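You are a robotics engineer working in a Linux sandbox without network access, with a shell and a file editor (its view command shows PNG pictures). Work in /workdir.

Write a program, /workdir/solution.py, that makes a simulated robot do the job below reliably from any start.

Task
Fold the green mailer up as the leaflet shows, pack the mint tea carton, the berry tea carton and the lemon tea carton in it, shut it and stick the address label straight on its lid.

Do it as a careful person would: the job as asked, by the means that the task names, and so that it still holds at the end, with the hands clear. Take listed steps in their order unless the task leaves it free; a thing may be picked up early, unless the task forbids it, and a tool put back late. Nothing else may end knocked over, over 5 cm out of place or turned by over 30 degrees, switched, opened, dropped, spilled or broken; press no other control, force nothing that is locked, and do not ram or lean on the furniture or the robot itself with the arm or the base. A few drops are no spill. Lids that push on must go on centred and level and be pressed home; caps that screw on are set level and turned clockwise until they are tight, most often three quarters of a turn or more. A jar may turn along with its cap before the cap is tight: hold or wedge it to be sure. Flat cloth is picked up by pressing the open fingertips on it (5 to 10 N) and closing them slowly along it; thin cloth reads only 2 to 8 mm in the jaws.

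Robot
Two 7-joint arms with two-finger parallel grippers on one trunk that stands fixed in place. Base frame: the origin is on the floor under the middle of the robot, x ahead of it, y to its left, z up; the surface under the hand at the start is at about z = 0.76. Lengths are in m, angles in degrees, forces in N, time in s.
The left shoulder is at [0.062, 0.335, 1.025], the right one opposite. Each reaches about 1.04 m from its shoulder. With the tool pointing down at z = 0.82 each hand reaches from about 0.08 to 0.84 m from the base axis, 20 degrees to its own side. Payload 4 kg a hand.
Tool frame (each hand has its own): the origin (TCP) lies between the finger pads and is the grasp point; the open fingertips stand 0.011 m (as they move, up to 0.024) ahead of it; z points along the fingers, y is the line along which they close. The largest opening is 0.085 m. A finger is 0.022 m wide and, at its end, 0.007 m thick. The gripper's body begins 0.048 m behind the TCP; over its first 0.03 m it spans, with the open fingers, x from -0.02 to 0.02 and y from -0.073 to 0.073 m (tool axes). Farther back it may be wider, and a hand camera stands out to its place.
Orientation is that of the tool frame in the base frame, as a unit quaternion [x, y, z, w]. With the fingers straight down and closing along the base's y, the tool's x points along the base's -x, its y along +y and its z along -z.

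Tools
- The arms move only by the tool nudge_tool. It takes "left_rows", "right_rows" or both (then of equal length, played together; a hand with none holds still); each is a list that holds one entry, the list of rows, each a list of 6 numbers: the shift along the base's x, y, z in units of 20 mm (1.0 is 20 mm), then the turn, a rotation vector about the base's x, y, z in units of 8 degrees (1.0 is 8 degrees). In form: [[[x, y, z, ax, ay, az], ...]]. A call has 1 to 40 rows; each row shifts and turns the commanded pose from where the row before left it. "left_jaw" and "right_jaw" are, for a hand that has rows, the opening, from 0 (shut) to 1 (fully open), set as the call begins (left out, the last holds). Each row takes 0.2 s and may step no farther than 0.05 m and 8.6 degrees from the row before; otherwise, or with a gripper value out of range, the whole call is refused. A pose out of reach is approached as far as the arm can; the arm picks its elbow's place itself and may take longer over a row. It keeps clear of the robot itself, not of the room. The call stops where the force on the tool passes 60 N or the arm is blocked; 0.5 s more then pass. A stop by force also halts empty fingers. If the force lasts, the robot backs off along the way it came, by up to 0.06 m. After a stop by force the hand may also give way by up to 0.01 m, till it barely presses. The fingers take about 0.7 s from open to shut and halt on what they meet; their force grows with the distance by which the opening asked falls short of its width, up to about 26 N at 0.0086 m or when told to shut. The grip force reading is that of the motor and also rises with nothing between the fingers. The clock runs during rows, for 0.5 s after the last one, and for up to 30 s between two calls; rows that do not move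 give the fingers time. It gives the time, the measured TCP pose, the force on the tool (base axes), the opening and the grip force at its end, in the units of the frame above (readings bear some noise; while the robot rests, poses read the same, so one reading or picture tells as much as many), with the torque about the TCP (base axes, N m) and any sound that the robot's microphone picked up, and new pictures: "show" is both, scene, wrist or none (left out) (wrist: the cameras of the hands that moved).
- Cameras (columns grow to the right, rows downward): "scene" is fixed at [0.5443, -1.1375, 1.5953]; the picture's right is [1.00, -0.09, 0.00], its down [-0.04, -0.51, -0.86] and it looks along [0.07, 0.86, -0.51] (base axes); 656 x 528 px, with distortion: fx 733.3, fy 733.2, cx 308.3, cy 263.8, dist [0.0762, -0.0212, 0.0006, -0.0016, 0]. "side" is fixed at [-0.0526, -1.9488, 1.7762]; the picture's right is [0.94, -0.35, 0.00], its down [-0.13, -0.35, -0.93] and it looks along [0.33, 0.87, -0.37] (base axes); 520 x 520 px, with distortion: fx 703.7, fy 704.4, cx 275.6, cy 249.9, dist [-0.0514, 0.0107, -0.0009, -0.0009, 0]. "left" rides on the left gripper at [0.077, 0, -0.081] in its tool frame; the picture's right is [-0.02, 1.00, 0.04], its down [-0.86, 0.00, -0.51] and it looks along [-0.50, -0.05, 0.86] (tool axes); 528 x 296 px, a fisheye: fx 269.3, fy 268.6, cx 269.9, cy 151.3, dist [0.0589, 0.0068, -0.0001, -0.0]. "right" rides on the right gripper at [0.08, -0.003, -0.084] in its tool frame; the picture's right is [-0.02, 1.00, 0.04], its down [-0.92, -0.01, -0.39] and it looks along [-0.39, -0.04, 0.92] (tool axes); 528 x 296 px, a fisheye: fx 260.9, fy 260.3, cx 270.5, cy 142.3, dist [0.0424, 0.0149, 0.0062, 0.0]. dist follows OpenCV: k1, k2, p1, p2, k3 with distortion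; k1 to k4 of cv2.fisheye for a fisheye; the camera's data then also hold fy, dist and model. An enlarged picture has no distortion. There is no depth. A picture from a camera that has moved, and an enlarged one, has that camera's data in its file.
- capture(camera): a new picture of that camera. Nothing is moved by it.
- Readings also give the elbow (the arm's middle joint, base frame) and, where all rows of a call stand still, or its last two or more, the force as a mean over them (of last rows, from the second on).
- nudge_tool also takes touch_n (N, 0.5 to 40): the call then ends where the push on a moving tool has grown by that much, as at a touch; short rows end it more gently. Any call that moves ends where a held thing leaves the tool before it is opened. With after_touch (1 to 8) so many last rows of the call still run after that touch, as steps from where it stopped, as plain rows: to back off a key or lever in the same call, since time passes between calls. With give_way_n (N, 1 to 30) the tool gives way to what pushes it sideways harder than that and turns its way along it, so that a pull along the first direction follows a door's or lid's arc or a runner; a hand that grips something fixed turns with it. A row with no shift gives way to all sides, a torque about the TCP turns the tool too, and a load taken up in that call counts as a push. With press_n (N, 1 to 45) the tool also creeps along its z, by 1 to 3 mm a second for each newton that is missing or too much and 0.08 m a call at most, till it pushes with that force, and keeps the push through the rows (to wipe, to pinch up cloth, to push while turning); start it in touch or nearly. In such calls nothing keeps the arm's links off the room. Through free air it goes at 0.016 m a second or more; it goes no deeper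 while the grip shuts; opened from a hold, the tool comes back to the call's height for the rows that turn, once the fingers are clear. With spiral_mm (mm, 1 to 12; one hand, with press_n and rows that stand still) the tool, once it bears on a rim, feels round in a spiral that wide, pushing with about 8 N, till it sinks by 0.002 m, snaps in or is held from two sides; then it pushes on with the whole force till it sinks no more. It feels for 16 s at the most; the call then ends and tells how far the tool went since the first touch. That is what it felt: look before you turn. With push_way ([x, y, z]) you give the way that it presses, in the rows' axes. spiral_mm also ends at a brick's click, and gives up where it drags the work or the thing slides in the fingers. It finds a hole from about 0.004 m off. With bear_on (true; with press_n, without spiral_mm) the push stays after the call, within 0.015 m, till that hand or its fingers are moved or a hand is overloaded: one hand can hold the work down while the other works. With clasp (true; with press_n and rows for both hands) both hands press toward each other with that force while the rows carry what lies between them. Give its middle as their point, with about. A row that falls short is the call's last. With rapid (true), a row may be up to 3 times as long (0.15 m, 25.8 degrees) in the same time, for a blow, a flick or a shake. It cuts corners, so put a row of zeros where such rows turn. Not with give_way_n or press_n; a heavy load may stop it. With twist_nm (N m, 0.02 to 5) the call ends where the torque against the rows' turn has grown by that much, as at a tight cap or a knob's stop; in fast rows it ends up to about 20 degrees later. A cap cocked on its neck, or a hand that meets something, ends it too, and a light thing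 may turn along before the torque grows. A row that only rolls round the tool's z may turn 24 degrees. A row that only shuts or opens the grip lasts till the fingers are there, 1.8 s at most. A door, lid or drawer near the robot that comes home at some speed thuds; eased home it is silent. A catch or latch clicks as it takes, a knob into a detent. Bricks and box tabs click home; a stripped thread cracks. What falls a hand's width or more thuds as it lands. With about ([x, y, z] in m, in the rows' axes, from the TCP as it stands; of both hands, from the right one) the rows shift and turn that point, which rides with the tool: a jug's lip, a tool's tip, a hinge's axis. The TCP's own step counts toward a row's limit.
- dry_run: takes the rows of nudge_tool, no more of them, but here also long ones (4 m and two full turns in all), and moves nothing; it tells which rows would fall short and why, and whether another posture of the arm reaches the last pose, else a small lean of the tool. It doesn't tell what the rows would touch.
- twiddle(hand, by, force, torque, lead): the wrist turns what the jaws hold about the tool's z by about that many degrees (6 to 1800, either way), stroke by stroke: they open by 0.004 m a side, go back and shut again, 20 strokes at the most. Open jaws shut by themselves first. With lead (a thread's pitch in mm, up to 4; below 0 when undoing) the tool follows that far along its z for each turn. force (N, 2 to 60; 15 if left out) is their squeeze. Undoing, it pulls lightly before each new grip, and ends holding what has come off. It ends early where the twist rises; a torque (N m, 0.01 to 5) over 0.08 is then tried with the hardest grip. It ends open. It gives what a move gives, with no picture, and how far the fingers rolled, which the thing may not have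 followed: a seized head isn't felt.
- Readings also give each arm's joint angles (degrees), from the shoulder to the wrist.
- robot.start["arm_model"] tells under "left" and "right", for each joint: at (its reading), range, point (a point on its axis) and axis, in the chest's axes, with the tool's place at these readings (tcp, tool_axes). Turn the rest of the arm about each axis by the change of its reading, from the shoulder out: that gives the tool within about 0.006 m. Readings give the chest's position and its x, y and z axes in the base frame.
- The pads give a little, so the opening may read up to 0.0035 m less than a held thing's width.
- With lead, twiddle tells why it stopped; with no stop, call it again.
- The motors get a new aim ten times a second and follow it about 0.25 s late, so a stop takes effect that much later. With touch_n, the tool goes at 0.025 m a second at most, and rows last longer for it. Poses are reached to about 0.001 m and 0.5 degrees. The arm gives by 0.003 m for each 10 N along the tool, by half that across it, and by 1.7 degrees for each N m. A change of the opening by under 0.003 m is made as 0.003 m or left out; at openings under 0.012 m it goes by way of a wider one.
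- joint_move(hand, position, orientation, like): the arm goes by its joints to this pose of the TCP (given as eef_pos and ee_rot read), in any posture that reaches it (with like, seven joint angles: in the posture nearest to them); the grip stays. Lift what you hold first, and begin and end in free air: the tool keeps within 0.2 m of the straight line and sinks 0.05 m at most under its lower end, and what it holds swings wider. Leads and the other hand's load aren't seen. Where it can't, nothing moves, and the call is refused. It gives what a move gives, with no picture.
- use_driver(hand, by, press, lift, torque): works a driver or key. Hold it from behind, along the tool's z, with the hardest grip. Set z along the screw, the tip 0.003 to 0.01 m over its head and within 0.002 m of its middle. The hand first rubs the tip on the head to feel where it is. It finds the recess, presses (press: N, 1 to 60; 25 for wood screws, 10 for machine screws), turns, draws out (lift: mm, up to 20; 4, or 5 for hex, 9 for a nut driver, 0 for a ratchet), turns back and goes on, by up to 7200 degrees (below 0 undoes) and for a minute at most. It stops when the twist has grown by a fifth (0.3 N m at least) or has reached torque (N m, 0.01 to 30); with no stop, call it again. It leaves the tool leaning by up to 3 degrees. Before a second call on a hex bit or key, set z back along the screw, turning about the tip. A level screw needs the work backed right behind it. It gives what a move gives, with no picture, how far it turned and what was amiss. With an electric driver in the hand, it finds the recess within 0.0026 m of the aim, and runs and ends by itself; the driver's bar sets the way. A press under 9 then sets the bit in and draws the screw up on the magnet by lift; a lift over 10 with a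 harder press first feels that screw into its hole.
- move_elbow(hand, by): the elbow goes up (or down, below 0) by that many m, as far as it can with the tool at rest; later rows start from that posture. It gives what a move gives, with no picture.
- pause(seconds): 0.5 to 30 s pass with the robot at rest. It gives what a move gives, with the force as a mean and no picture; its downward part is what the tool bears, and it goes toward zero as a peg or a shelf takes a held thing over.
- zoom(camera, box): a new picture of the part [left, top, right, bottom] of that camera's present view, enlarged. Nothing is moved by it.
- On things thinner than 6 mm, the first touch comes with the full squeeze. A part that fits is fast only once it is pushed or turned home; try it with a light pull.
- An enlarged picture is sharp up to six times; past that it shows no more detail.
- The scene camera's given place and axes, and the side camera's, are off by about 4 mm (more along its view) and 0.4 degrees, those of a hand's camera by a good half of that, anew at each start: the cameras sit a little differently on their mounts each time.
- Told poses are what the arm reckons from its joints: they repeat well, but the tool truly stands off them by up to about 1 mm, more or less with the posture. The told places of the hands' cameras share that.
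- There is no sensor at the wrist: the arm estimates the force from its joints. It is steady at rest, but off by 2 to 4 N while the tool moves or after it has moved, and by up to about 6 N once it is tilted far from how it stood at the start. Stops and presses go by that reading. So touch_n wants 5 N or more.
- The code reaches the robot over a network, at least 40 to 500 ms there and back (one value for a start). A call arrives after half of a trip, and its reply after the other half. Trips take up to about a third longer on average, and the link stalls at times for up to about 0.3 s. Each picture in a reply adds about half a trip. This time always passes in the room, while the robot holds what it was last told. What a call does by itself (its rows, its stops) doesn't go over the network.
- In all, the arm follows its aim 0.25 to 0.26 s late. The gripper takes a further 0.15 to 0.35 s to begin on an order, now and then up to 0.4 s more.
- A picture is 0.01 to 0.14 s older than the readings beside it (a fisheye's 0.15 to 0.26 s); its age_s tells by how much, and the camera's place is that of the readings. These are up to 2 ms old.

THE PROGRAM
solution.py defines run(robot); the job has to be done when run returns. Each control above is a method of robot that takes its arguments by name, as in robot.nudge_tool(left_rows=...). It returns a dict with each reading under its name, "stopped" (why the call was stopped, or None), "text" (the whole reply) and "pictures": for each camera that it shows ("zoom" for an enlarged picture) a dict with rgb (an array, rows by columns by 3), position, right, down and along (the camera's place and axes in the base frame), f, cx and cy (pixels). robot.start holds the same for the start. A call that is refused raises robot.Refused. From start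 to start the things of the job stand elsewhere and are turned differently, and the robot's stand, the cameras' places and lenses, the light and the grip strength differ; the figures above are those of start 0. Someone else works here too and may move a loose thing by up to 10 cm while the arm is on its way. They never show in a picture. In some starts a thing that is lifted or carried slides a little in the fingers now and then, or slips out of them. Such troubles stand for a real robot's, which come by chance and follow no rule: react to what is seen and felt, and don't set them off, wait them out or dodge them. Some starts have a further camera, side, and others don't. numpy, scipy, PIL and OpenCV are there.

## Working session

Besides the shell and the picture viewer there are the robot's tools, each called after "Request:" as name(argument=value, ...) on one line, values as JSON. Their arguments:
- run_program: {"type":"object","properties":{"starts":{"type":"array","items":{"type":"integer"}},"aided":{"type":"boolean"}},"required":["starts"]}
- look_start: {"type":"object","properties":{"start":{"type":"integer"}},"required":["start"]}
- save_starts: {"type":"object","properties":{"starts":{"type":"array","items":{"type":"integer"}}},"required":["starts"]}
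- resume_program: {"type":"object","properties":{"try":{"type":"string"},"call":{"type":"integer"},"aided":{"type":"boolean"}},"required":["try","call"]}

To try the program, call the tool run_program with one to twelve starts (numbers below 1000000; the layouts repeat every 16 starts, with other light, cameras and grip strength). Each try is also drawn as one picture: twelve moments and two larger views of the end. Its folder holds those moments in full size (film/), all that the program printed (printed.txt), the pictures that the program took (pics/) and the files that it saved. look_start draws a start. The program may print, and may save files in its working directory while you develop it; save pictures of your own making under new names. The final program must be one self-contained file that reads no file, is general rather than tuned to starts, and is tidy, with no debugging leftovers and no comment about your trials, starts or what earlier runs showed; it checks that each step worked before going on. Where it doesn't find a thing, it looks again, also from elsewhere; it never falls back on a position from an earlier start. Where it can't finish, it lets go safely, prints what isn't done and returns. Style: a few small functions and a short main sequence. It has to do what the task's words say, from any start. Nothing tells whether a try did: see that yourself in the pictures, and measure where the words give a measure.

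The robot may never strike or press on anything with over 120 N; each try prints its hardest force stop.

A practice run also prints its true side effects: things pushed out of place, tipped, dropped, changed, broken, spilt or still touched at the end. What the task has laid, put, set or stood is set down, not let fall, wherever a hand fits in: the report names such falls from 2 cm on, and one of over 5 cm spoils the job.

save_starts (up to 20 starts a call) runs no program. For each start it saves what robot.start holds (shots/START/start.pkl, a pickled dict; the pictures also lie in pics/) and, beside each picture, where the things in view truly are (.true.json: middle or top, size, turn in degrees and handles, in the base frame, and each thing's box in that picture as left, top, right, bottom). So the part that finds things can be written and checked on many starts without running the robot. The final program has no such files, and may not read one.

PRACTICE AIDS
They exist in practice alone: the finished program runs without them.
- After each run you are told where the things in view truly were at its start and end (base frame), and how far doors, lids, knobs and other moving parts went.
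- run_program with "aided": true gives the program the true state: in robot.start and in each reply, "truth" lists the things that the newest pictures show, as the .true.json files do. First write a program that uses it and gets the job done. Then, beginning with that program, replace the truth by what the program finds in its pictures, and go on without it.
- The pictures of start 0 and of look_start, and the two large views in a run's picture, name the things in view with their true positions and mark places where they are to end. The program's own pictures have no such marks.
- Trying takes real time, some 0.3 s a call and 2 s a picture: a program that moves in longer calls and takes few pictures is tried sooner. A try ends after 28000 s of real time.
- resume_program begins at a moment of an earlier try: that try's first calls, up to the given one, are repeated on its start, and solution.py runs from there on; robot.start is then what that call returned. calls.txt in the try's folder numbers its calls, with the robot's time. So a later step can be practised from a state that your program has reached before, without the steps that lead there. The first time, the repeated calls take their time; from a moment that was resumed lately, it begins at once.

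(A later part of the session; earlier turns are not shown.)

```bash
cd /workdir && cat src/40_vision.py src/45_common.py
```

```text
def channels(rgb):
    return np.moveaxis(rgb, -1, 0)


def green(rgb):
    r, g, b = channels(rgb)
    return (g > 1.12 * r + 2) & (g > 1.02 * b)


def dark(rgb):
    light = rgb.max(axis=2)
    return light < 0.42 * np.percentile(light, 75)


def black(rgb):
    light = rgb.max(axis=2)
    return (light < 0.55 * np.percentile(light, 75)) & (rgb.min(axis=2) > 0.68 * light)


def white(rgb):
    least = cv2.morphologyEx(rgb.min(axis=2), cv2.MORPH_CLOSE, np.ones((7, 7)))
    return least > 0.58 * np.percentile(least, 97)


def tinted(hue, leeway, saturation):
    def test(rgb):
        hues, saturations, _ = channels(cv2.cvtColor(rgb, cv2.COLOR_RGB2HSV))
        return (np.abs(wrap(hues - hue)) < leeway) & (saturations > saturation)
    return test


def framed(colour):
    """The test for a pale panel with that colour around it, as on the top of a tea carton."""
    def panels(rgb):
        frame, least, votes = colour(rgb), rgb.min(axis=2), np.zeros(rgb.shape[:2], np.float32)
        for level in np.percentile(least, 99) * np.array([0.25, 0.35, 0.45, 0.55, 0.65, 0.75]):
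            for blob in cv2.findContours(np.uint8(least > level), cv2.RETR_LIST, cv2.CHAIN_APPROX_SIMPLE)[0]:
                if 150 < -cv2.contourArea(blob, True) < 20000:
                    inner = paint([cv2.convexHull(blob)], frame.shape)
                    votes += inner * max(0, frame[cv2.dilate(inner, np.ones((7, 7))) > inner].mean() - 0.4)
        return votes > 0.5 * cv2.dilate(votes, np.ones((31, 31)))
    return panels


CARTONS = {"mint": framed(tinted(170, 52, 0.1)), "berry": framed(tinted(302, 62, 0.09)), "lemon": framed(tinted(48, 20, 0.29))}


class Camera:
    """What is learnt about a hand's camera: the error of its given place (mm) and turn (degrees), and its colour cast."""

    def __init__(self):
        self.error, self.gains = np.zeros(6), np.ones(3, np.float32)


class View:
    """One picture of a hand's camera."""

    def __init__(self, picture, camera):
        self.picture, self.camera = picture, camera
        self.raw = cv2.GaussianBlur(picture["rgb"].astype(np.float32), (0, 0), 0.7)
        self.given = shift(np.multiply(picture["position"], 1000))
        self.given[:3, :3] = np.column_stack([picture[axis] for axis in ("right", "down", "along")])

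    @property
    def rgb(self):
        return self.raw * self.camera.gains

    @property
    def pose(self):
        error = shift(self.camera.error[:3])
        error[:3, :3] = Rotation.from_rotvec(self.camera.error[3:], degrees=True).as_matrix()
        return self.given @ error

    def pixels(self, points):
        x, y, z = np.moveaxis(apply(np.linalg.inv(self.pose), points), -1, 0)
        radius = np.hypot(x, y) + 1e-9
        angle = np.minimum(np.arctan2(radius, z), 1.6)
        scale = angle * np.polyval([*self.picture["dist"][::-1], 1], angle ** 2) / radius
        return np.stack([self.picture["f"] * scale * x + self.picture["cx"], self.picture["fy"] * scale * y + self.picture["cy"]], -1)

    def cast(self, points, height):
        """Where the lines of sight through the points meet a level plane."""
        eye = self.pose[:3, 3]
        return eye + (points - eye) * (eye[2] - height) / np.maximum(eye[2] - points[:, 2:], 30)


def sample(image, pixels, outside=np.nan):
    return cv2.remap(image.astype(np.float32), pixels.astype(np.float32), None, cv2.INTER_LINEAR, borderValue=(outside,) * 3)


def level_grid(middle, reach, cell):
    """Points on a level plane; columns run along x and rows along y."""
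    line = np.arange(-reach, reach + 1, cell)
    x, y = np.meshgrid(line, line)
    return np.dstack([x, y, 0 * x]) + middle


def paint(outlines, shape):
    image = np.zeros(shape[:2], np.uint8)
    for outline in outlines:
        cv2.fillPoly(image, [np.round(outline * 16).astype(np.int32)], 1, shift=4)
    return image.astype(np.float32)


def beads(corners, spacing=6):
    """Points along a closed outline."""
    corners = np.asarray(corners, float)
    edges = zip(corners, np.roll(corners, -1, axis=0))
    return np.vstack([np.linspace(a, b, int(np.linalg.norm(b - a) / spacing) + 1, endpoint=False) for a, b in edges])


OUTLINES = {name: beads([(u, v, 1.5) for u, v in panel[3]]) for name, panel in PANELS.items()}


def mailer_faces(pose, angles=None):
    return [apply(pose @ panel, OUTLINES[name]) for name, panel in panel_poses(angles or {}).items()]


def search(views, colour, faces, guess, turns, reach, cell=4):
    """The best rough match of a shape, shifted by up to `reach` and turned by any of `turns` from a guess."""
    middle, best = guess[:3, 3], (-np.inf, guess)
    shadows = {(view, angle): [view.cast(face, middle[2])[:, :2] - middle[:2] for face in faces(guess @ turn(Z, angle))]
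               for view in views for angle in turns}
    half = int(min(max(np.abs(face).max() for shadow in shadows.values() for face in shadow), 320) / cell) + 5
    grid = level_grid(middle, half * cell + reach, cell)
    seen = {view: sample(colour(view.rgb) - 0.35, view.pixels(grid), 0) for view in views}
    for angle in turns:
        shapes = {view: paint([face / cell + half for face in shadows[view, angle]], (2 * half + 1,) * 2) for view in views}
        shapes = {view: 2 * shape - cv2.dilate(shape, np.ones((9, 9))) for view, shape in shapes.items()}
        _, score, _, (column, row) = cv2.minMaxLoc(sum(cv2.matchTemplate(seen[view], shapes[view], cv2.TM_CCORR) for view in views))
        if score > best[0]:
            best = score, shift(column * cell - reach, row * cell - reach, 0) @ guess @ turn(Z, angle)
    return best[1]


def sharpen(view, places, normals):
    """Moves points near an edge to where the colour is halfway between those on its two sides."""
    for _ in range(2 if len(places) else 0):
        colours = sample(view.rgb, places[:, None] + normals[:, None] * np.linspace(-2.5, 2.5, 11)[:, None])
        colours = colours - colours[:, -1:]
        share = (colours * colours[:, :1]).sum(axis=2) / ((colours[:, :1] ** 2).sum(axis=2) + 1e-9)
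        places = places + normals * np.nan_to_num(np.clip(share, 0, 1).mean(axis=1) - 0.5)[:, None] * 5.5
    return places


def match_edges(view, colour, faces, reach):
    """Pairs points on a shape's silhouette with the nearest edges of a colour.

    Returns the points' indices, their normals, the edges' offsets along these and how many points were in plain sight."""
    mask, outlines = colour(view.rgb), [view.pixels(face) for face in faces]
    normals = []
    for outline in outlines:
        along = (np.roll(outline, -1, 0) - np.roll(outline, 1, 0)) * np.sign(cv2.contourArea(outline.astype(np.float32), True))
        normals.append(along[:, ::-1] * [1, -1] / (np.linalg.norm(along, axis=1, keepdims=True) + 1e-9))
    points, normals = np.vstack(outlines), np.vstack(normals)
    across = lambda image, offsets: sample(image, points[:, None] + normals[:, None] * np.reshape(offsets, (-1, 1)))
    ground = ~mask & ~dark(view.rgb) if colour is green else ~mask
    rim = (across(paint(outlines, mask.shape), [2, 4]).sum(axis=1) < 0.3) & (across(mask | ground, [-3, 3, 4]) > 0.5).all(axis=1)
    offsets = np.arange(-reach - 1, reach + 2)
    inside = across(mask, offsets) > 0.5
    beyond = ~inside & (across(ground, offsets + 2) > 0.5)
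    edges = inside[:, :-3] & inside[:, 1:-2] & beyond[:, 2:-1] & beyond[:, 3:]
    index = np.flatnonzero(rim & edges.any(axis=1))
    step = 1 + np.argmin(np.where(edges[index], np.abs(offsets[1:-2] + 0.5), np.inf), axis=1)
    places = points[index] + normals[index] * (offsets[step, None] + 0.5)
    return index, normals[index], (sharpen(view, places, normals[index]) * normals[index]).sum(axis=1), rim.sum()


def refine(views, colour, faces, start, spread, reaches=(14, 8, 4, 3)):
    """Fits the values that `faces` takes to the edges seen; returns them and the share of the silhouette that agrees."""
    values = start = np.array(start, float)

    def gaps(values):
        points = np.vstack(faces(values))
        places = [view.pixels(points[match[0]]) for view, match in zip(views, matches)]
        return np.concatenate([(place * match[1]).sum(axis=1) - match[2] for place, match in zip(places, matches)])

    for reach in reaches:
        matches = [match_edges(view, colour, faces(values), reach) for view in views]
        now = gaps(values)
        slopes = np.column_stack([(gaps(values + nudge) - now) / 0.01 for nudge in np.diag(spread) * 0.01])
        change = np.zeros(len(values))
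        for _ in range(8):
            weighted = slopes.T / (1 + ((now + slopes @ change) * 4 / reach) ** 2)
            change = -np.linalg.solve(weighted @ slopes + 2 * np.eye(len(values)), weighted @ now + 2 * (values - start) / spread)
        values = values + change * spread
    return values, np.sum(np.abs(gaps(values)) < 2) / max(sum(match[3] for match in matches), 20)


def placed(x, y, z, yaw):
    return shift(x, y, z) @ turn(Z, yaw)


def place_of(pose):
    return np.r_[pose[:3, 3], bearing(pose[:, 0])]


def find_blank(views, cameras):
    """Finds the flat mailer, which also shows how the cameras sit on the hands and how they render colours."""
    def faces(values):
        cameras[LEFT].error, cameras[RIGHT].error = values[4:10], values[10:]
        return mailer_faces(placed(*values[:4]))

    rough = search(views, green, mailer_faces, shift(540, 0, 760), range(0, 360, 6), 300, 6)
    spread = [20, 20, 15, 10] + [2, 2, 3, 0.25, 0.25, 0.25] * 2
    values, agreement = refine(views, green, faces, np.r_[place_of(rough), np.zeros(12)], spread, (14, 8, 5, 3, 3))
    if agreement < 0.7:
        return None
    for camera in cameras.values():
        shade = np.median(np.vstack([view.raw[green(view.raw)] for view in views if view.camera is camera]), axis=0)
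        camera.gains = np.float32([0.68, 1, 0.79] * (shade[1] / shade))
    return placed(*values[:4])


def block_faces(pose, length, width, height):
    """The top and the sides of a block whose top's middle is at the pose."""
    top = np.array([(-1, -1, 0), (1, -1, 0), (1, 1, 0), (-1, 1, 0)]) * (length / 2, width / 2, 0)
    sides = [(a, b, b - height * Z, a - height * Z) for a, b in zip(top, np.roll(top, 1, axis=0)) if height]
    share = np.linspace(0, 1, 12, endpoint=False)[:, None]
    return [apply(pose, np.vstack([a + (b - a) * share for a, b in zip(face, np.roll(face, -1, axis=0))])) for face in [top] + sides]


def find_block(views, colour, size, guess, reach, slack):
    """Finds a level block; `slack` tells how unsure its top's height and its size are. Returns its pose, size and agreement."""
    rough = search(views, colour, lambda pose: block_faces(pose, *size), guess, range(-90, 90, 10), reach, 3)
    faces = lambda values: block_faces(placed(*values[:4]), *values[4:], size[2])
    values, agreement = refine(views, colour, faces, [*place_of(rough), *size[:2]], [10, 10, slack[0], 10, slack[1], slack[1]], (10, 6, 3, 3))
    return placed(*values[:4]), values[4:], agreement


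def clearance_map(views, pose):
    """A function that tells how far points lie from the dark things beside the flat mailer."""
    cell, blank = 4, mailer_faces(pose)
    grid = level_grid(pose[:3, 3], 520, cell)
    cells = lambda points: (points - grid[0, 0])[:, :2] / cell
    free = cv2.dilate(paint(map(cells, blank), grid.shape), np.ones((5, 5))) > 0
    free |= grid[..., 0] < np.vstack(blank)[:, 0].min() + 40
    for view in views:
        light = sample(view.rgb[..., 1], view.pixels(grid))
        free |= light > 0.7 * np.nanpercentile(light, 75)
    free = cv2.morphologyEx(cv2.morphologyEx(np.uint8(free), cv2.MORPH_CLOSE, np.ones((3, 3))), cv2.MORPH_OPEN, np.ones((25, 25)))
    distance = cell * (cv2.distanceTransform(free, cv2.DIST_L2, 5) - cv2.distanceTransform(1 - free, cv2.DIST_L2, 5))
    return lambda points: sample(distance, cells(points)[None], 0).min()


class Mailer:
    """What is known of the mailer: its pose, the angles of its creases and the room around it."""

    def __init__(self):
        self.pose, self.angles = placed(540, 0, 760, -90), dict.fromkeys(PANELS, 0)
        self.home = self.clearance = None

    @property
    def table(self):
        return self.pose[2, 3]

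    def place(self, x=WORK_X):
        """A pose square to the robot, in the lane where the mailer is worked on."""
        return placed(x, self.home[1], self.table, -90)

    def squeeze(self, pose, margin=18, more=()):
        """The cost of a pose in which the blank, or `more` points that go with it, come close to other things."""
        return 10 * max(0, margin - self.clearance(apply(pose, np.vstack([*OUTLINES.values(), *more]))))

    def fit(self, views, guess, shape):
        """Fits the pose, and the angles that `shape` gives a guess for, to the views."""
        bent = lambda values: self.angles | dict(zip(shape, values[4:]))
        faces = lambda values: mailer_faces(placed(*values[:4]), bent(values))
        values, agreement = refine(views, green, faces, [*place_of(guess), *shape.values()], [10, 10, 0.01, 5] + [10] * len(shape))
        seen('mailer', views, faces(values), agreement, placed(*values[:4]), dict(zip(shape, values[4:])))
        return agreement, placed(*values[:4]), bent(values)

    def locate(self, views, shapes=({},)):
        """Measures the mailer anew; `shapes` holds the crease angles that it may have by now."""
        guess, loose = self.pose, {name: self.angles[name] for name in LOOSE if 3 < abs(self.angles[name]) != 90}
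        for _ in range(2):
            agreement, pose, angles = max((self.fit(views, guess, loose | shape) for shape in shapes), key=lambda fit: fit[0])
            if agreement > 0.6:
                self.pose, self.angles = pose, angles
                return True
            guess = search(views, green, lambda pose: mailer_faces(pose, self.angles | shapes[0]), guess, range(-30, 31, 6), 132)
        return False


def both(paths, **options):
    return arms.move_both({hand: [box.pose @ pose for pose in path] for hand, path in paths.items()}, **options)


def go(hand, path, **options):
    """Moves a hand along poses given in the mailer's frame."""
    return both({hand: path}, **options)


def travel(hand, pose, height=130, **options):
    arms.travel({hand: box.pose @ pose}, box.table + height, **options)


def local(hand):
    return np.linalg.inv(box.pose) @ arms.pose(hand)


def rise(hand, distance=60, **options):
    return arms.move(hand, [shift(0, 0, distance) @ arms.pose(hand)], **options)


def press(hand, force, bear_on=True):
    """Presses straight down; the slant of the push makes up for the way the arm gives."""
    way = unit(0.35 * unit((shoulder(hand) - arms.pose(hand)[:3, 3]) * (1, 1, 0)) - Z)
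    arms.move(hand, [arms.pose(hand)] * 8, press_n=force, push_way=way.tolist(), bear_on=bear_on)
    back = -arms.pose(hand)[:3, :3].T @ way
    opening, offsets = arms.exits.get(hand, (None, [20 * back]))
    arms.exits[hand] = opening, [0.68 * force * back + offset for offset in [0, *offsets]]


def pinch(hand, thickness=3):
    width = arms.grip(hand, 0); note('taken')
    if abs(width - thickness) > 1.7:
        raise Unfinished("the fingers missed the card")


def take(hand, grip, opening=45, way=((0, 0, -60),), thickness=3):
    """Pinches the card; the hand comes in, and later leaves, by the `way` (in the tool's frame)."""
    path = [grip @ shift(offset) for offset in reversed(way)] + [grip]
    travel(hand, path[0], height=205, jaw=opening)
    arms.exits[hand] = opening, way
    if go(hand, path, stride=5, touch_n=14):
        raise Unfinished("the fingers ran into the card")
    pinch(hand, thickness)


def let_go(*hands):
    """Ends the hands' grips or presses; each hand goes back the way it came."""
    for hand in hands:
        opening, way = arms.exits.pop(hand, (None, ()))
        if opening:
            arms.grip(hand, opening)
        path = [arms.pose(hand) @ shift(offset) for offset in way]
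        arms.move(hand, path)
        if path and apart(path[-1], arms.pose(hand)) > 5:
            arms.move(hand, path[-1:])


def look_from(poses):
    arms.travel(poses, box.table + 215, jaw=85)
    for hand in poses:
        arms.settle(hand)
    return arms.look(*poses)


def lookout(hand, ahead=-20):
    return tool(box.pose[:3, 3] + (ahead, -hand * 165, 215), leaning(-hand * Y, 20), -hand * Y)


def find_mailer(*shapes):
    """Takes the hands off the mailer and looks at it, from other places too if need be."""
    let_go(*reversed(list(arms.exits)))
    for ahead in (-20, -80, 50):
        if box.locate(look_from({hand: lookout(hand, ahead) for hand in NAME}), shapes or ({},)):
            return
    raise Unfinished("the mailer was not seen in the shape that it should have by now")


def persist(step, *arguments, tries=3):
    """Repeats a step until its own checks pass."""
    for left in reversed(range(tries)):
        try:
            return step(*arguments)
        except Unfinished as trouble:
            log('   RETRY', step.__name__, trouble)
            if not left:
                raise


def fold(step, hand, shape, tries=4):
    """Repeats a folding step until it goes through and the creases are seen to stay near their angles in `shape`."""
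    for _ in range(tries):
        trouble = None
        try:
            step(hand)
        except Unfinished as error:
            trouble = error; log('   TROUBLE', step.__name__, trouble)
        stages = np.linspace(list(shape.values()), [box.angles[name] for name in shape], 3 if shape else 1)
        find_mailer(*(dict(zip(shape, stage)) for stage in stages))
        if not trouble and all(box.angles[name] > angle - 15 for name, angle in shape.items() if angle > 0):
            return
    raise trouble or Unfinished("a crease sprang back")


def surveys():
    """Yields sets of views of the whole table, each from other places."""
    for x, y in ((530, 0), (470, 60), (590, -60)):
        views = []
        for side, camera in ((135, Y), (200, -Y)):
            views += look_from({hand: tool((x, y - hand * side, 1020), -Z, hand * camera) for hand in NAME})
        yield views


def survey_blank():
    """Finds the flat mailer and the free room around it."""
    for views in surveys():
        pose = find_blank(views, arms.cameras)
        if pose is not None:
            box.pose, box.clearance = pose, clearance_map(views, pose); seen('mailer', views, mailer_faces(pose), 1, pose)
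            return
    raise Unfinished("the flat mailer was not found")


def feel_table(hand, place):
    """Touches the flat card to learn the table's height."""
    pose = tool(place, -Z, hand * box.pose[1, :3])
    travel(hand, shift(0, 0, 16) @ pose, jaw=0)
    if not go(hand, [shift(0, 0, -12) @ pose], stride=1, touch_n=6):
        raise Unfinished("the table was not felt")
    box.pose[2, 3] = apply(arms.pose(hand), (0, 0, TIP))[2] - 3; note('felt')


def choose_home():
    """Where the blank has room to lie square to the robot, and the right hand has room beside it."""
    aisle = [(225, v, 0) for v in range(-55, 180, 6)]
    nearest = max(485, np.vstack(mailer_faces(box.pose))[:, 0].min() + 75)
    cost = lambda x, y: sum(box.squeeze(placed(ahead, y, 0, -90), 25, aisle) for ahead in (x, WORK_X)) + 4 * x + abs(y)
    return min((cost(x, y), x, y) for x in nearest + np.array([0, 12, 24]) for y in box.pose[1, 3] + np.arange(-120, 121, 2))[1:]


def way_home():
    first, last = (place_of(pose @ shift(HUB)) for pose in (box.pose, box.place(box.home[0])))
    first[3] = wrap(first[3], -90)
    path = [placed(*state) @ shift(-HUB) for state in np.linspace(first, last, int(abs(first[3] + 90) / 15) + 2)[1:]]
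    detour = lambda pose: min(range(-60, 61, 6), key=lambda y: box.squeeze(shift(0, y, 0) @ pose) + abs(y))
    return [shift(0, detour(pose), 0) @ pose for pose in path[:-1]] + [path[-1] @ turn(Z, np.clip(-90 - first[3], -4, 4))]


def slide_blank(path):
    """Presses both hands' fingertips on the blank and draws it along the path."""
    midway = turn(Z, wrap(place_of(path[-1])[3] - place_of(box.pose)[3]) / 2) @ box.pose
    across = midway[:3, :3].T @ -Y
    tips = {hand: tool(hand * 96 * across, leaning(hand * across, 8), hand * across) for hand in NAME}
    arms.travel({hand: box.pose @ shift(0, 0, 12) @ tip for hand, tip in tips.items()}, box.table + 130, jaw=0)
    arms.move_both({hand: [pose @ shift(0, 0, -0.5) @ tip for pose in [box.pose] * 3 + path] for hand, tip in tips.items()}, stride=10)
    box.pose = path[-1]; note('slid', arms.force(LEFT))
    both({hand: [shift(0, 0, 30) @ tip] for hand, tip in tips.items()}, loaded=True)


def square_blank():
    """Turns the flat mailer square to the robot."""
    survey_blank()
    box.home = choose_home(); log('   home', np.array(box.home))
    feel_table(LEFT if box.pose[1, 3] > 0 else RIGHT, (0, 0, 0))
    for _ in range(12):
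        find_mailer()
        if np.abs(place_of(np.linalg.inv(box.place(box.home[0])) @ box.pose) / (16, 16, 1, 6)).max() < 1:
            return
        slide_blank(way_home()[:3])
    raise Unfinished("the flat mailer did not follow the fingers")
```

```bash
cd /workdir && cat src/50_fold.py
```

```text
def hold_down(hand):
    pose = tool((0, 35, 6), leaning(hand * X, 28), Y, (0, 6.5 * hand, TIP))
    travel(hand, pose @ shift(0, 0, -30), jaw=0)
    go(hand, [pose])
    press(hand, 43)


def lift_front_edge(hand):
    """Lifts the flat front wall half way, by the friction of a finger's pad on its cut edge."""
    corner = (0, -hand * 42.5, fingertip(85))
    at = lambda angle, radius: tool(apply(turn(-X, angle, FRONT), (hand * 26, -54 - radius, -0.7)), leaning(-Y, 4), -hand * X, corner)
    radius = lambda: np.linalg.norm((apply(local(hand), corner) - FRONT)[1:])
    travel(hand, shift(0, 0, 4) @ at(0, 76), height=45, jaw=85)
    go(hand, [at(0, 76), at(0, 61)], stride=1.5); note('touch', radius())
    edge = radius()
    go(hand, [at(angle, edge - 10) for angle in steps(0, 50, 1.3)], loaded=True); note('lifted', radius())
    lifted = radius() > edge - 6
    go(hand, [shift(0, -28, 8) @ local(hand)], loaded=True)
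    if not lifted:
        raise Unfinished("the front wall did not come up")


def push_front_wall(hand):
    def at(angle, radius=52):
        place = apply(turn(-X, angle, FRONT), (hand * 25, -54 - radius, 0))
        return tool(place, leaning(-Y, np.interp(angle, [40, 110], [45, 15])), -hand * X, (0, 6.5 * hand, TIP))

    rise(hand, 10, jaw=0)
    travel(hand, at(14, 100), height=55)
    go(hand, [at(13, 80), at(18, 62)] + [at(angle) for angle in steps(30, 120, 10)], stride=10)
    go(hand, [at(angle) for angle in steps(122, 148, 2)], touch_n=15); note('over')
    arms.wait(8)
    go(hand, [at(angle) for angle in steps(125, 55, 10)] + [at(55, 95)])


def fold_front_wall(hand):
    hold_down(-hand)
    if box.angles["front"] < 12:
        feel_table(hand, (hand * 30, -70, 0))
        lift_front_edge(hand)
    push_front_wall(hand)


def front_grip(hand, angle=88, lean=40):
    flat = tool((hand * 42, -54 - 55, 1.5), (-hand * sin(lean), cos(lean), 0), -hand * X, (0, 0, 0))
    return turn(-X, angle, FRONT) @ flat


def take_front(hand, pose):
    """Takes the mailer by its front wall and slides it to the pose."""
    if not arms.holding[hand]:
        take(hand, front_grip(hand))
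    box.pose = pose
    go(hand, [front_grip(hand)], stride=8)


def lid_grip(hand, wall=90, lid=-35, rise=12):
    flat = tool((hand * (91 - 0.2 * rise), 180 + rise, 1.5), (-hand * cos(rise), -sin(rise), 0), Y, (0, 0, 0))
    return turn(X, wall, BACK) @ turn(X, lid, LID) @ flat


PAST_WING = (-4, 0, -14), (72, 0, -35)


def take_lid(hand, wall, lid):
    """Takes the lid, coming in along its plane so that the wrist stays close, and brings it to these angles."""
    now = box.angles["back"], box.angles["lid"]
    take(hand, lid_grip(hand, *now), 70, PAST_WING)
    go(hand, [lid_grip(hand, *angles) for angles in np.linspace(now, (wall, lid), 8)], stride=8); note('lid')


def rolled(hand, angle, reach=232):
    """The blank tipped up on the side of `hand`, about the end of its other side."""
    return turn(-hand * Y, angle, (-hand * reach, 0, 0))


def both_grips(hand, roll, sag, wall, lid, front):
    """The poses of one hand on the lid and of the other on the front wall."""
    return {hand: rolled(hand, roll) @ turn(-X, sag, FRONT) @ lid_grip(hand, wall, lid), -hand: rolled(hand, roll) @ front_grip(-hand, front)}


def bend_back(hand, *states, **options):
    poses = [both_grips(hand, *state) for ends in zip(states, states[1:]) for state in np.linspace(*ends, 13)]
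    both({side: [pose[side] for pose in poses] for side in NAME}, **options); note('bent', arms.force(hand))


def fold_back_wall(hand):
    """Tips the blank so that `hand` can take the lid, and bends the back wall well past upright."""
    take_front(-hand, box.place(min(box.home[0], WORK_X - 10)))
    states = [(0, 0, box.angles["back"], box.angles["lid"], 88)]
    if both_grips(hand, *states[0])[hand][2, 3] < 80:
        states = [(24, 10.5, *states[0][2:]), (17, 4, 35, -20, 100)]
    tipping = [rolled(hand, angle) @ front_grip(-hand) for angle in steps(0, states[0][0], 3)]
    go(-hand, tipping); note('rolled')
    try:
        take(hand, both_grips(hand, *states[0])[hand], 70, [(0, 0, -70)])
    except Unfinished:
        let_go(hand)
        go(-hand, tipping[::-1], touch_n=10)
        raise
    upright, rest = (0, 0, 115, -35, 80), (0, 0, 85, -35, 88)
    bend_back(hand, *states, (0, 0, 62, -20, 92), upright)
    arms.exits[hand] = 70, PAST_WING
    bend_back(hand, upright, (0, 0, 150, -62, 72), touch_n=15)
    arms.wait(8)
    bend_back(hand, upright, rest)
    box.pose = box.place()
    both({side: [pose] for side, pose in both_grips(hand, *rest).items()}, stride=8)


def ear_grip(hand, wall, angle):
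    way, lean, rise = (-1, -15, 88) if wall == "front" else (1, 29, 72)
    flat = tool((hand * (125.5 - way * 1.5), way * 96, 1.5), (-hand * sin(lean), -way * cos(lean), 0), -way * hand * X)
    return panel_poses({wall: rise, (wall + " ear", hand): angle})[wall + " ear", hand] @ flat


def fold_ears(hand):
    stretch = lambda pose: max(0, wrist_reach(hand, pose @ ear_grip(hand, "back", 153)) - 712)
    places = [shift(x, y, 0) @ box.place() for x in range(-70, 1, 10) for y in range(-30, 31, 5)]
    take_front(-hand, min(places, key=lambda pose: stretch(pose) + box.squeeze(pose, 8) + np.linalg.norm(pose - box.place()) / 10))
    for wall in ("front", "back"):
        if not box.angles[wall + " ear", hand]:
            take(hand, ear_grip(hand, wall, 0), 36)
            go(hand, [ear_grip(hand, wall, angle) for angle in steps(0, 153, 8)]); note('ear')
            arms.wait(6)
            go(hand, [ear_grip(hand, wall, angle) for angle in steps(150, 90, 8)])
            box.angles[wall + " ear", hand] = 90
            let_go(hand)
    take_front(-hand, box.place())


def side_finger(hand, u, z, lean, opening=0):
    """The pose with the tip of the inner finger at `u`, `z`, midway along the side wall."""
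    return tool((hand * u, 0, z), leaning(hand * X, lean) + 0.15 * Y, Y, (0, -hand * (opening / 2 + 3), TIP))


def side_sweep(hand, first=36):
    """Carries the side wall's far end up along its arc."""
    return [side_finger(hand, 88 + 122 * cos(a), 122 * sin(a), np.interp(a, [36, 84], [45, 25])) for a in steps(first, 84, 8)]


def raise_side(hand):
    """Tips the mailer so that `hand` gets under the side wall, and creases that wall upright."""
    tipping = [rolled(hand, angle, 88.2) @ front_grip(-hand) for angle in steps(0, 21, 4)]
    sweep = side_sweep(hand)
    take_front(-hand, box.place())
    travel(hand, side_finger(hand, 250, 100, 45), height=150, jaw=0)
    go(-hand, tipping); note('tipped')
    go(hand, [side_finger(hand, 220, 85, 45), sweep[0]], stride=10)
    arms.exits[hand] = None, [(0, 0, -40)]
    go(-hand, tipping[::-1]); note('level')
    if arms.force(-hand)[2] > 16:
        raise Unfinished("the mailer slid in the fingers")
    go(hand, sweep, stride=8); note('up')
    arms.wait(6)
    go(hand, sweep[::-1], stride=12)


def wall_grip(hand):
    return side_finger(hand, 50.8, 30, 0, 62)


def hold_square(hand):
    """Holds the mailer by a finished side wall, or else by its lid with the back wall upright."""
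    if box.angles["inner", hand]:
        return take(hand, wall_grip(hand), 35, thickness=9.5)
    take_front(-hand, box.place())
    take_lid(hand, 89, -35)
    rise(hand, -12, stride=1, touch_n=6)
    rise(hand, -5); note('borne')
    let_go(-hand)


def seat_tabs(hand):
    """Pinches the side wall flat, eases the grip so that the tabs sink into their slots, and pushes it down."""
    arms.grip(hand, 26)
    go(hand, [side_finger(hand, 52, 12, 0, 62)], stride=2)
    for _ in range(8):
        if arms.grip(hand, 0) < 11:
            break
        note('stalled')
        arms.grip(hand, arms.opening(hand) + 3.5)
    arms.grip(hand, 10)
    pinch(hand, 9.5)
    press(hand, 45, bear_on=False); note('pressed')
    arms.grip(hand, 10)


def roll_in(hand):
    """Rolls the side wall's inner half over the ears."""
    hold_square(-hand)
    sweep = side_sweep(hand, min(box.angles["outer", hand] - 4, 36))
    travel(hand, sweep[0] @ shift(0, 0, -40), height=170, jaw=0)
    go(hand, sweep, stride=10); note('up')
    arms.grip(hand, 62)
    arms.exits[hand] = 25, [(0, 0, -85)]
    stroke = (52, 105, 22), (42, 88, 20), (39, 72, 20), (42, 55, 15), (46, 38, 6), (50.8, 22, 0)
    go(hand, [side_finger(hand, *place, 62) for place in stroke], stride=6); note('down')
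    seat_tabs(hand)
    box.angles |= dict.fromkeys(["front", "back", ("outer", hand), ("top", hand), ("inner", hand)], 90)


def lock_tabs(hand, clicks):
    """Presses on the side wall until both of its tabs have clicked home."""
    for v in (0, -28, 28, 0):
        if arms.clicks < clicks + 2:
            pose = tool((hand * 83, v, 77))
            travel(hand, pose, height=110, jaw=0)
            press(hand, 45); note('top', apply(local(hand), (0, 0, TIP)))
            let_go(hand)
    if arms.clicks < clicks + 2:
        raise Unfinished("a side wall's tabs did not click home")


def fold_mailer():
    persist(square_blank)
    fold(fold_front_wall, RIGHT if box.pose[1, 3] > -30 else LEFT, {"front": 83})
    fold(fold_back_wall, RIGHT, {"back": 72, "lid": -25})
    for hand in NAME:
        fold(fold_ears, hand, {})
    for hand in NAME:
        fold(raise_side, hand, {("outer", hand): 45})
    for hand in NAME:
        clicks = arms.clicks
        fold(roll_in, hand, {})
        lock_tabs(hand, clicks)


def lid_part(name, lid=-8, angle=0):
    return panel_poses({"back": 90, name: angle, "lid": lid})[name]


def fold_tuck(hand):
    def at(angle):
        flap = lid_part("tuck", angle=angle)
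        return tool(apply(flap, (hand * 25, 272, 0)), leaning(hand * X, 30), Y, (11 * np.clip(3 * flap[1, 2], -1, 1), 0, TIP))

    travel(hand, shift(0, 30, 0) @ at(0), height=260, jaw=0)
    go(hand, [shift(0, 8, 0) @ at(0)] + [at(angle) for angle in steps(30, 85, 10)], stride=8); note('tuck')
    arms.wait(6)
    box.angles["tuck"] = 45
    go(hand, [at(angle) for angle in steps(85, 25, 15)] + [shift(0, 0, 35) @ at(25), shift(hand * 60, -120, 35) @ at(25)]); note('free')


def wing_grip(hand, lid, angle, lean=20):
    return lid_part(("wing", hand), lid, angle) @ tool((hand * 116.6, 192, 1.5), (-hand * sin(lean), -cos(lean), 0), -hand * X)


def tuck_in_wings(hand, lid):
    """Bends both wings square and swings the lid half shut by them."""
    for side in (hand, -hand):
        let_go(side)
        take(side, wing_grip(side, lid, box.angles["wing", side]), way=[(0, 0, -40)])
    arms.spread_elbows(); note('elbows')
    both({side: [wing_grip(side, *state) for state in np.linspace((lid, box.angles["wing", side]), (0, 91), 12)] for side in NAME}, stride=8); note('wings')
    box.angles |= {"lid": 0, ("wing", LEFT): 48, ("wing", RIGHT): 48}
    box.pose = placed(575, np.clip(0, box.home[1] - 115, box.home[1] + 115), box.table, -90)
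    both({side: [wing_grip(side, angle, 91) for angle in steps(0, 47, 4)] for side in NAME}, stride=8); note('wings')
    leave_wing(hand)
    rise(hand, 95)


def leave_wing(hand):
    arms.exits[hand] = 18, np.array([(0, -36, 0), (hand * 28, -36, 0)]) @ local(hand)[:3, :3]
    let_go(hand); note('free')


def pin_box(hand):
    pose = tool((hand * 83.5, 15, 76), leaning(hand * X, 20), hand * X, (-11, 0, TIP))
    travel(hand, shift(hand * 10, 0, 15) @ pose, height=110, jaw=0)
    go(hand, [pose])
    press(hand, 28); note('pinned', apply(local(hand), (-11, 0, TIP)))


def on_lid(hand, lid, v, lean):
    """The pose, with the jaws 50 mm open, whose rear fingertip lies on the lid."""
    place = apply(lid_part("lid", lid), (0, v, 0))
    return tool(place, leaning(-Y, lean) - 0.45 * hand * X, hand * X, (11, -hand * 25, fingertip(50)))


def astride(hand, lid, tuck):
    """The pose with one fingertip on the lid and the other on its tuck flap."""
    slant = np.degrees(np.arcsin(37 * sin(tuck) / 50))
    return on_lid(hand, lid, 228.5 + 37 * cos(tuck) - 50 * cos(slant), lid - 90 + slant)


def shut_lid(hand):
    if box.angles["wing", -hand] < 20:
        take_lid(-hand, 90, -8)
        if box.angles["tuck"] < 25:
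            fold_tuck(hand)
        arms.exits[-hand] = 45, [(-4, 0, -20)]
        tuck_in_wings(hand, -8)
    elif box.angles["lid"] < 35:
        tuck_in_wings(hand, box.angles["lid"])
    box.pose = box.pose @ shift(0, 2, 0)
    travel(hand, astride(hand, 42, 48), height=195, jaw=50); note('astride')
    if arms.holding[-hand]:
        leave_wing(-hand)
    pin_box(-hand)
    go(hand, [astride(hand, *state) for state in [(46, 85), (46, 100), (46, 114), (56, 114), (64, 112)]], stride=5); note('in')
    go(hand, [on_lid(hand, *state) for state in [(64, 190, 0), (70, 200, -10), (80, 200, -10), (86, 200, -10)]], stride=4); note('down')
    press(hand, 15); note('pressed', apply(local(hand), (11, -hand * 25, fingertip(50))))
    if abs((local(hand) - on_lid(hand, 90, 200, -10))[2, 3]) > 6:
        raise Unfinished("the lid did not come down on the walls")
    arms.wait(8)


def shut_mailer():
    shut = dict.fromkeys(["lid", "tuck", ("wing", LEFT), ("wing", RIGHT)], 90)
    fold(shut_lid, LEFT, shut)
    box.angles |= shut
```

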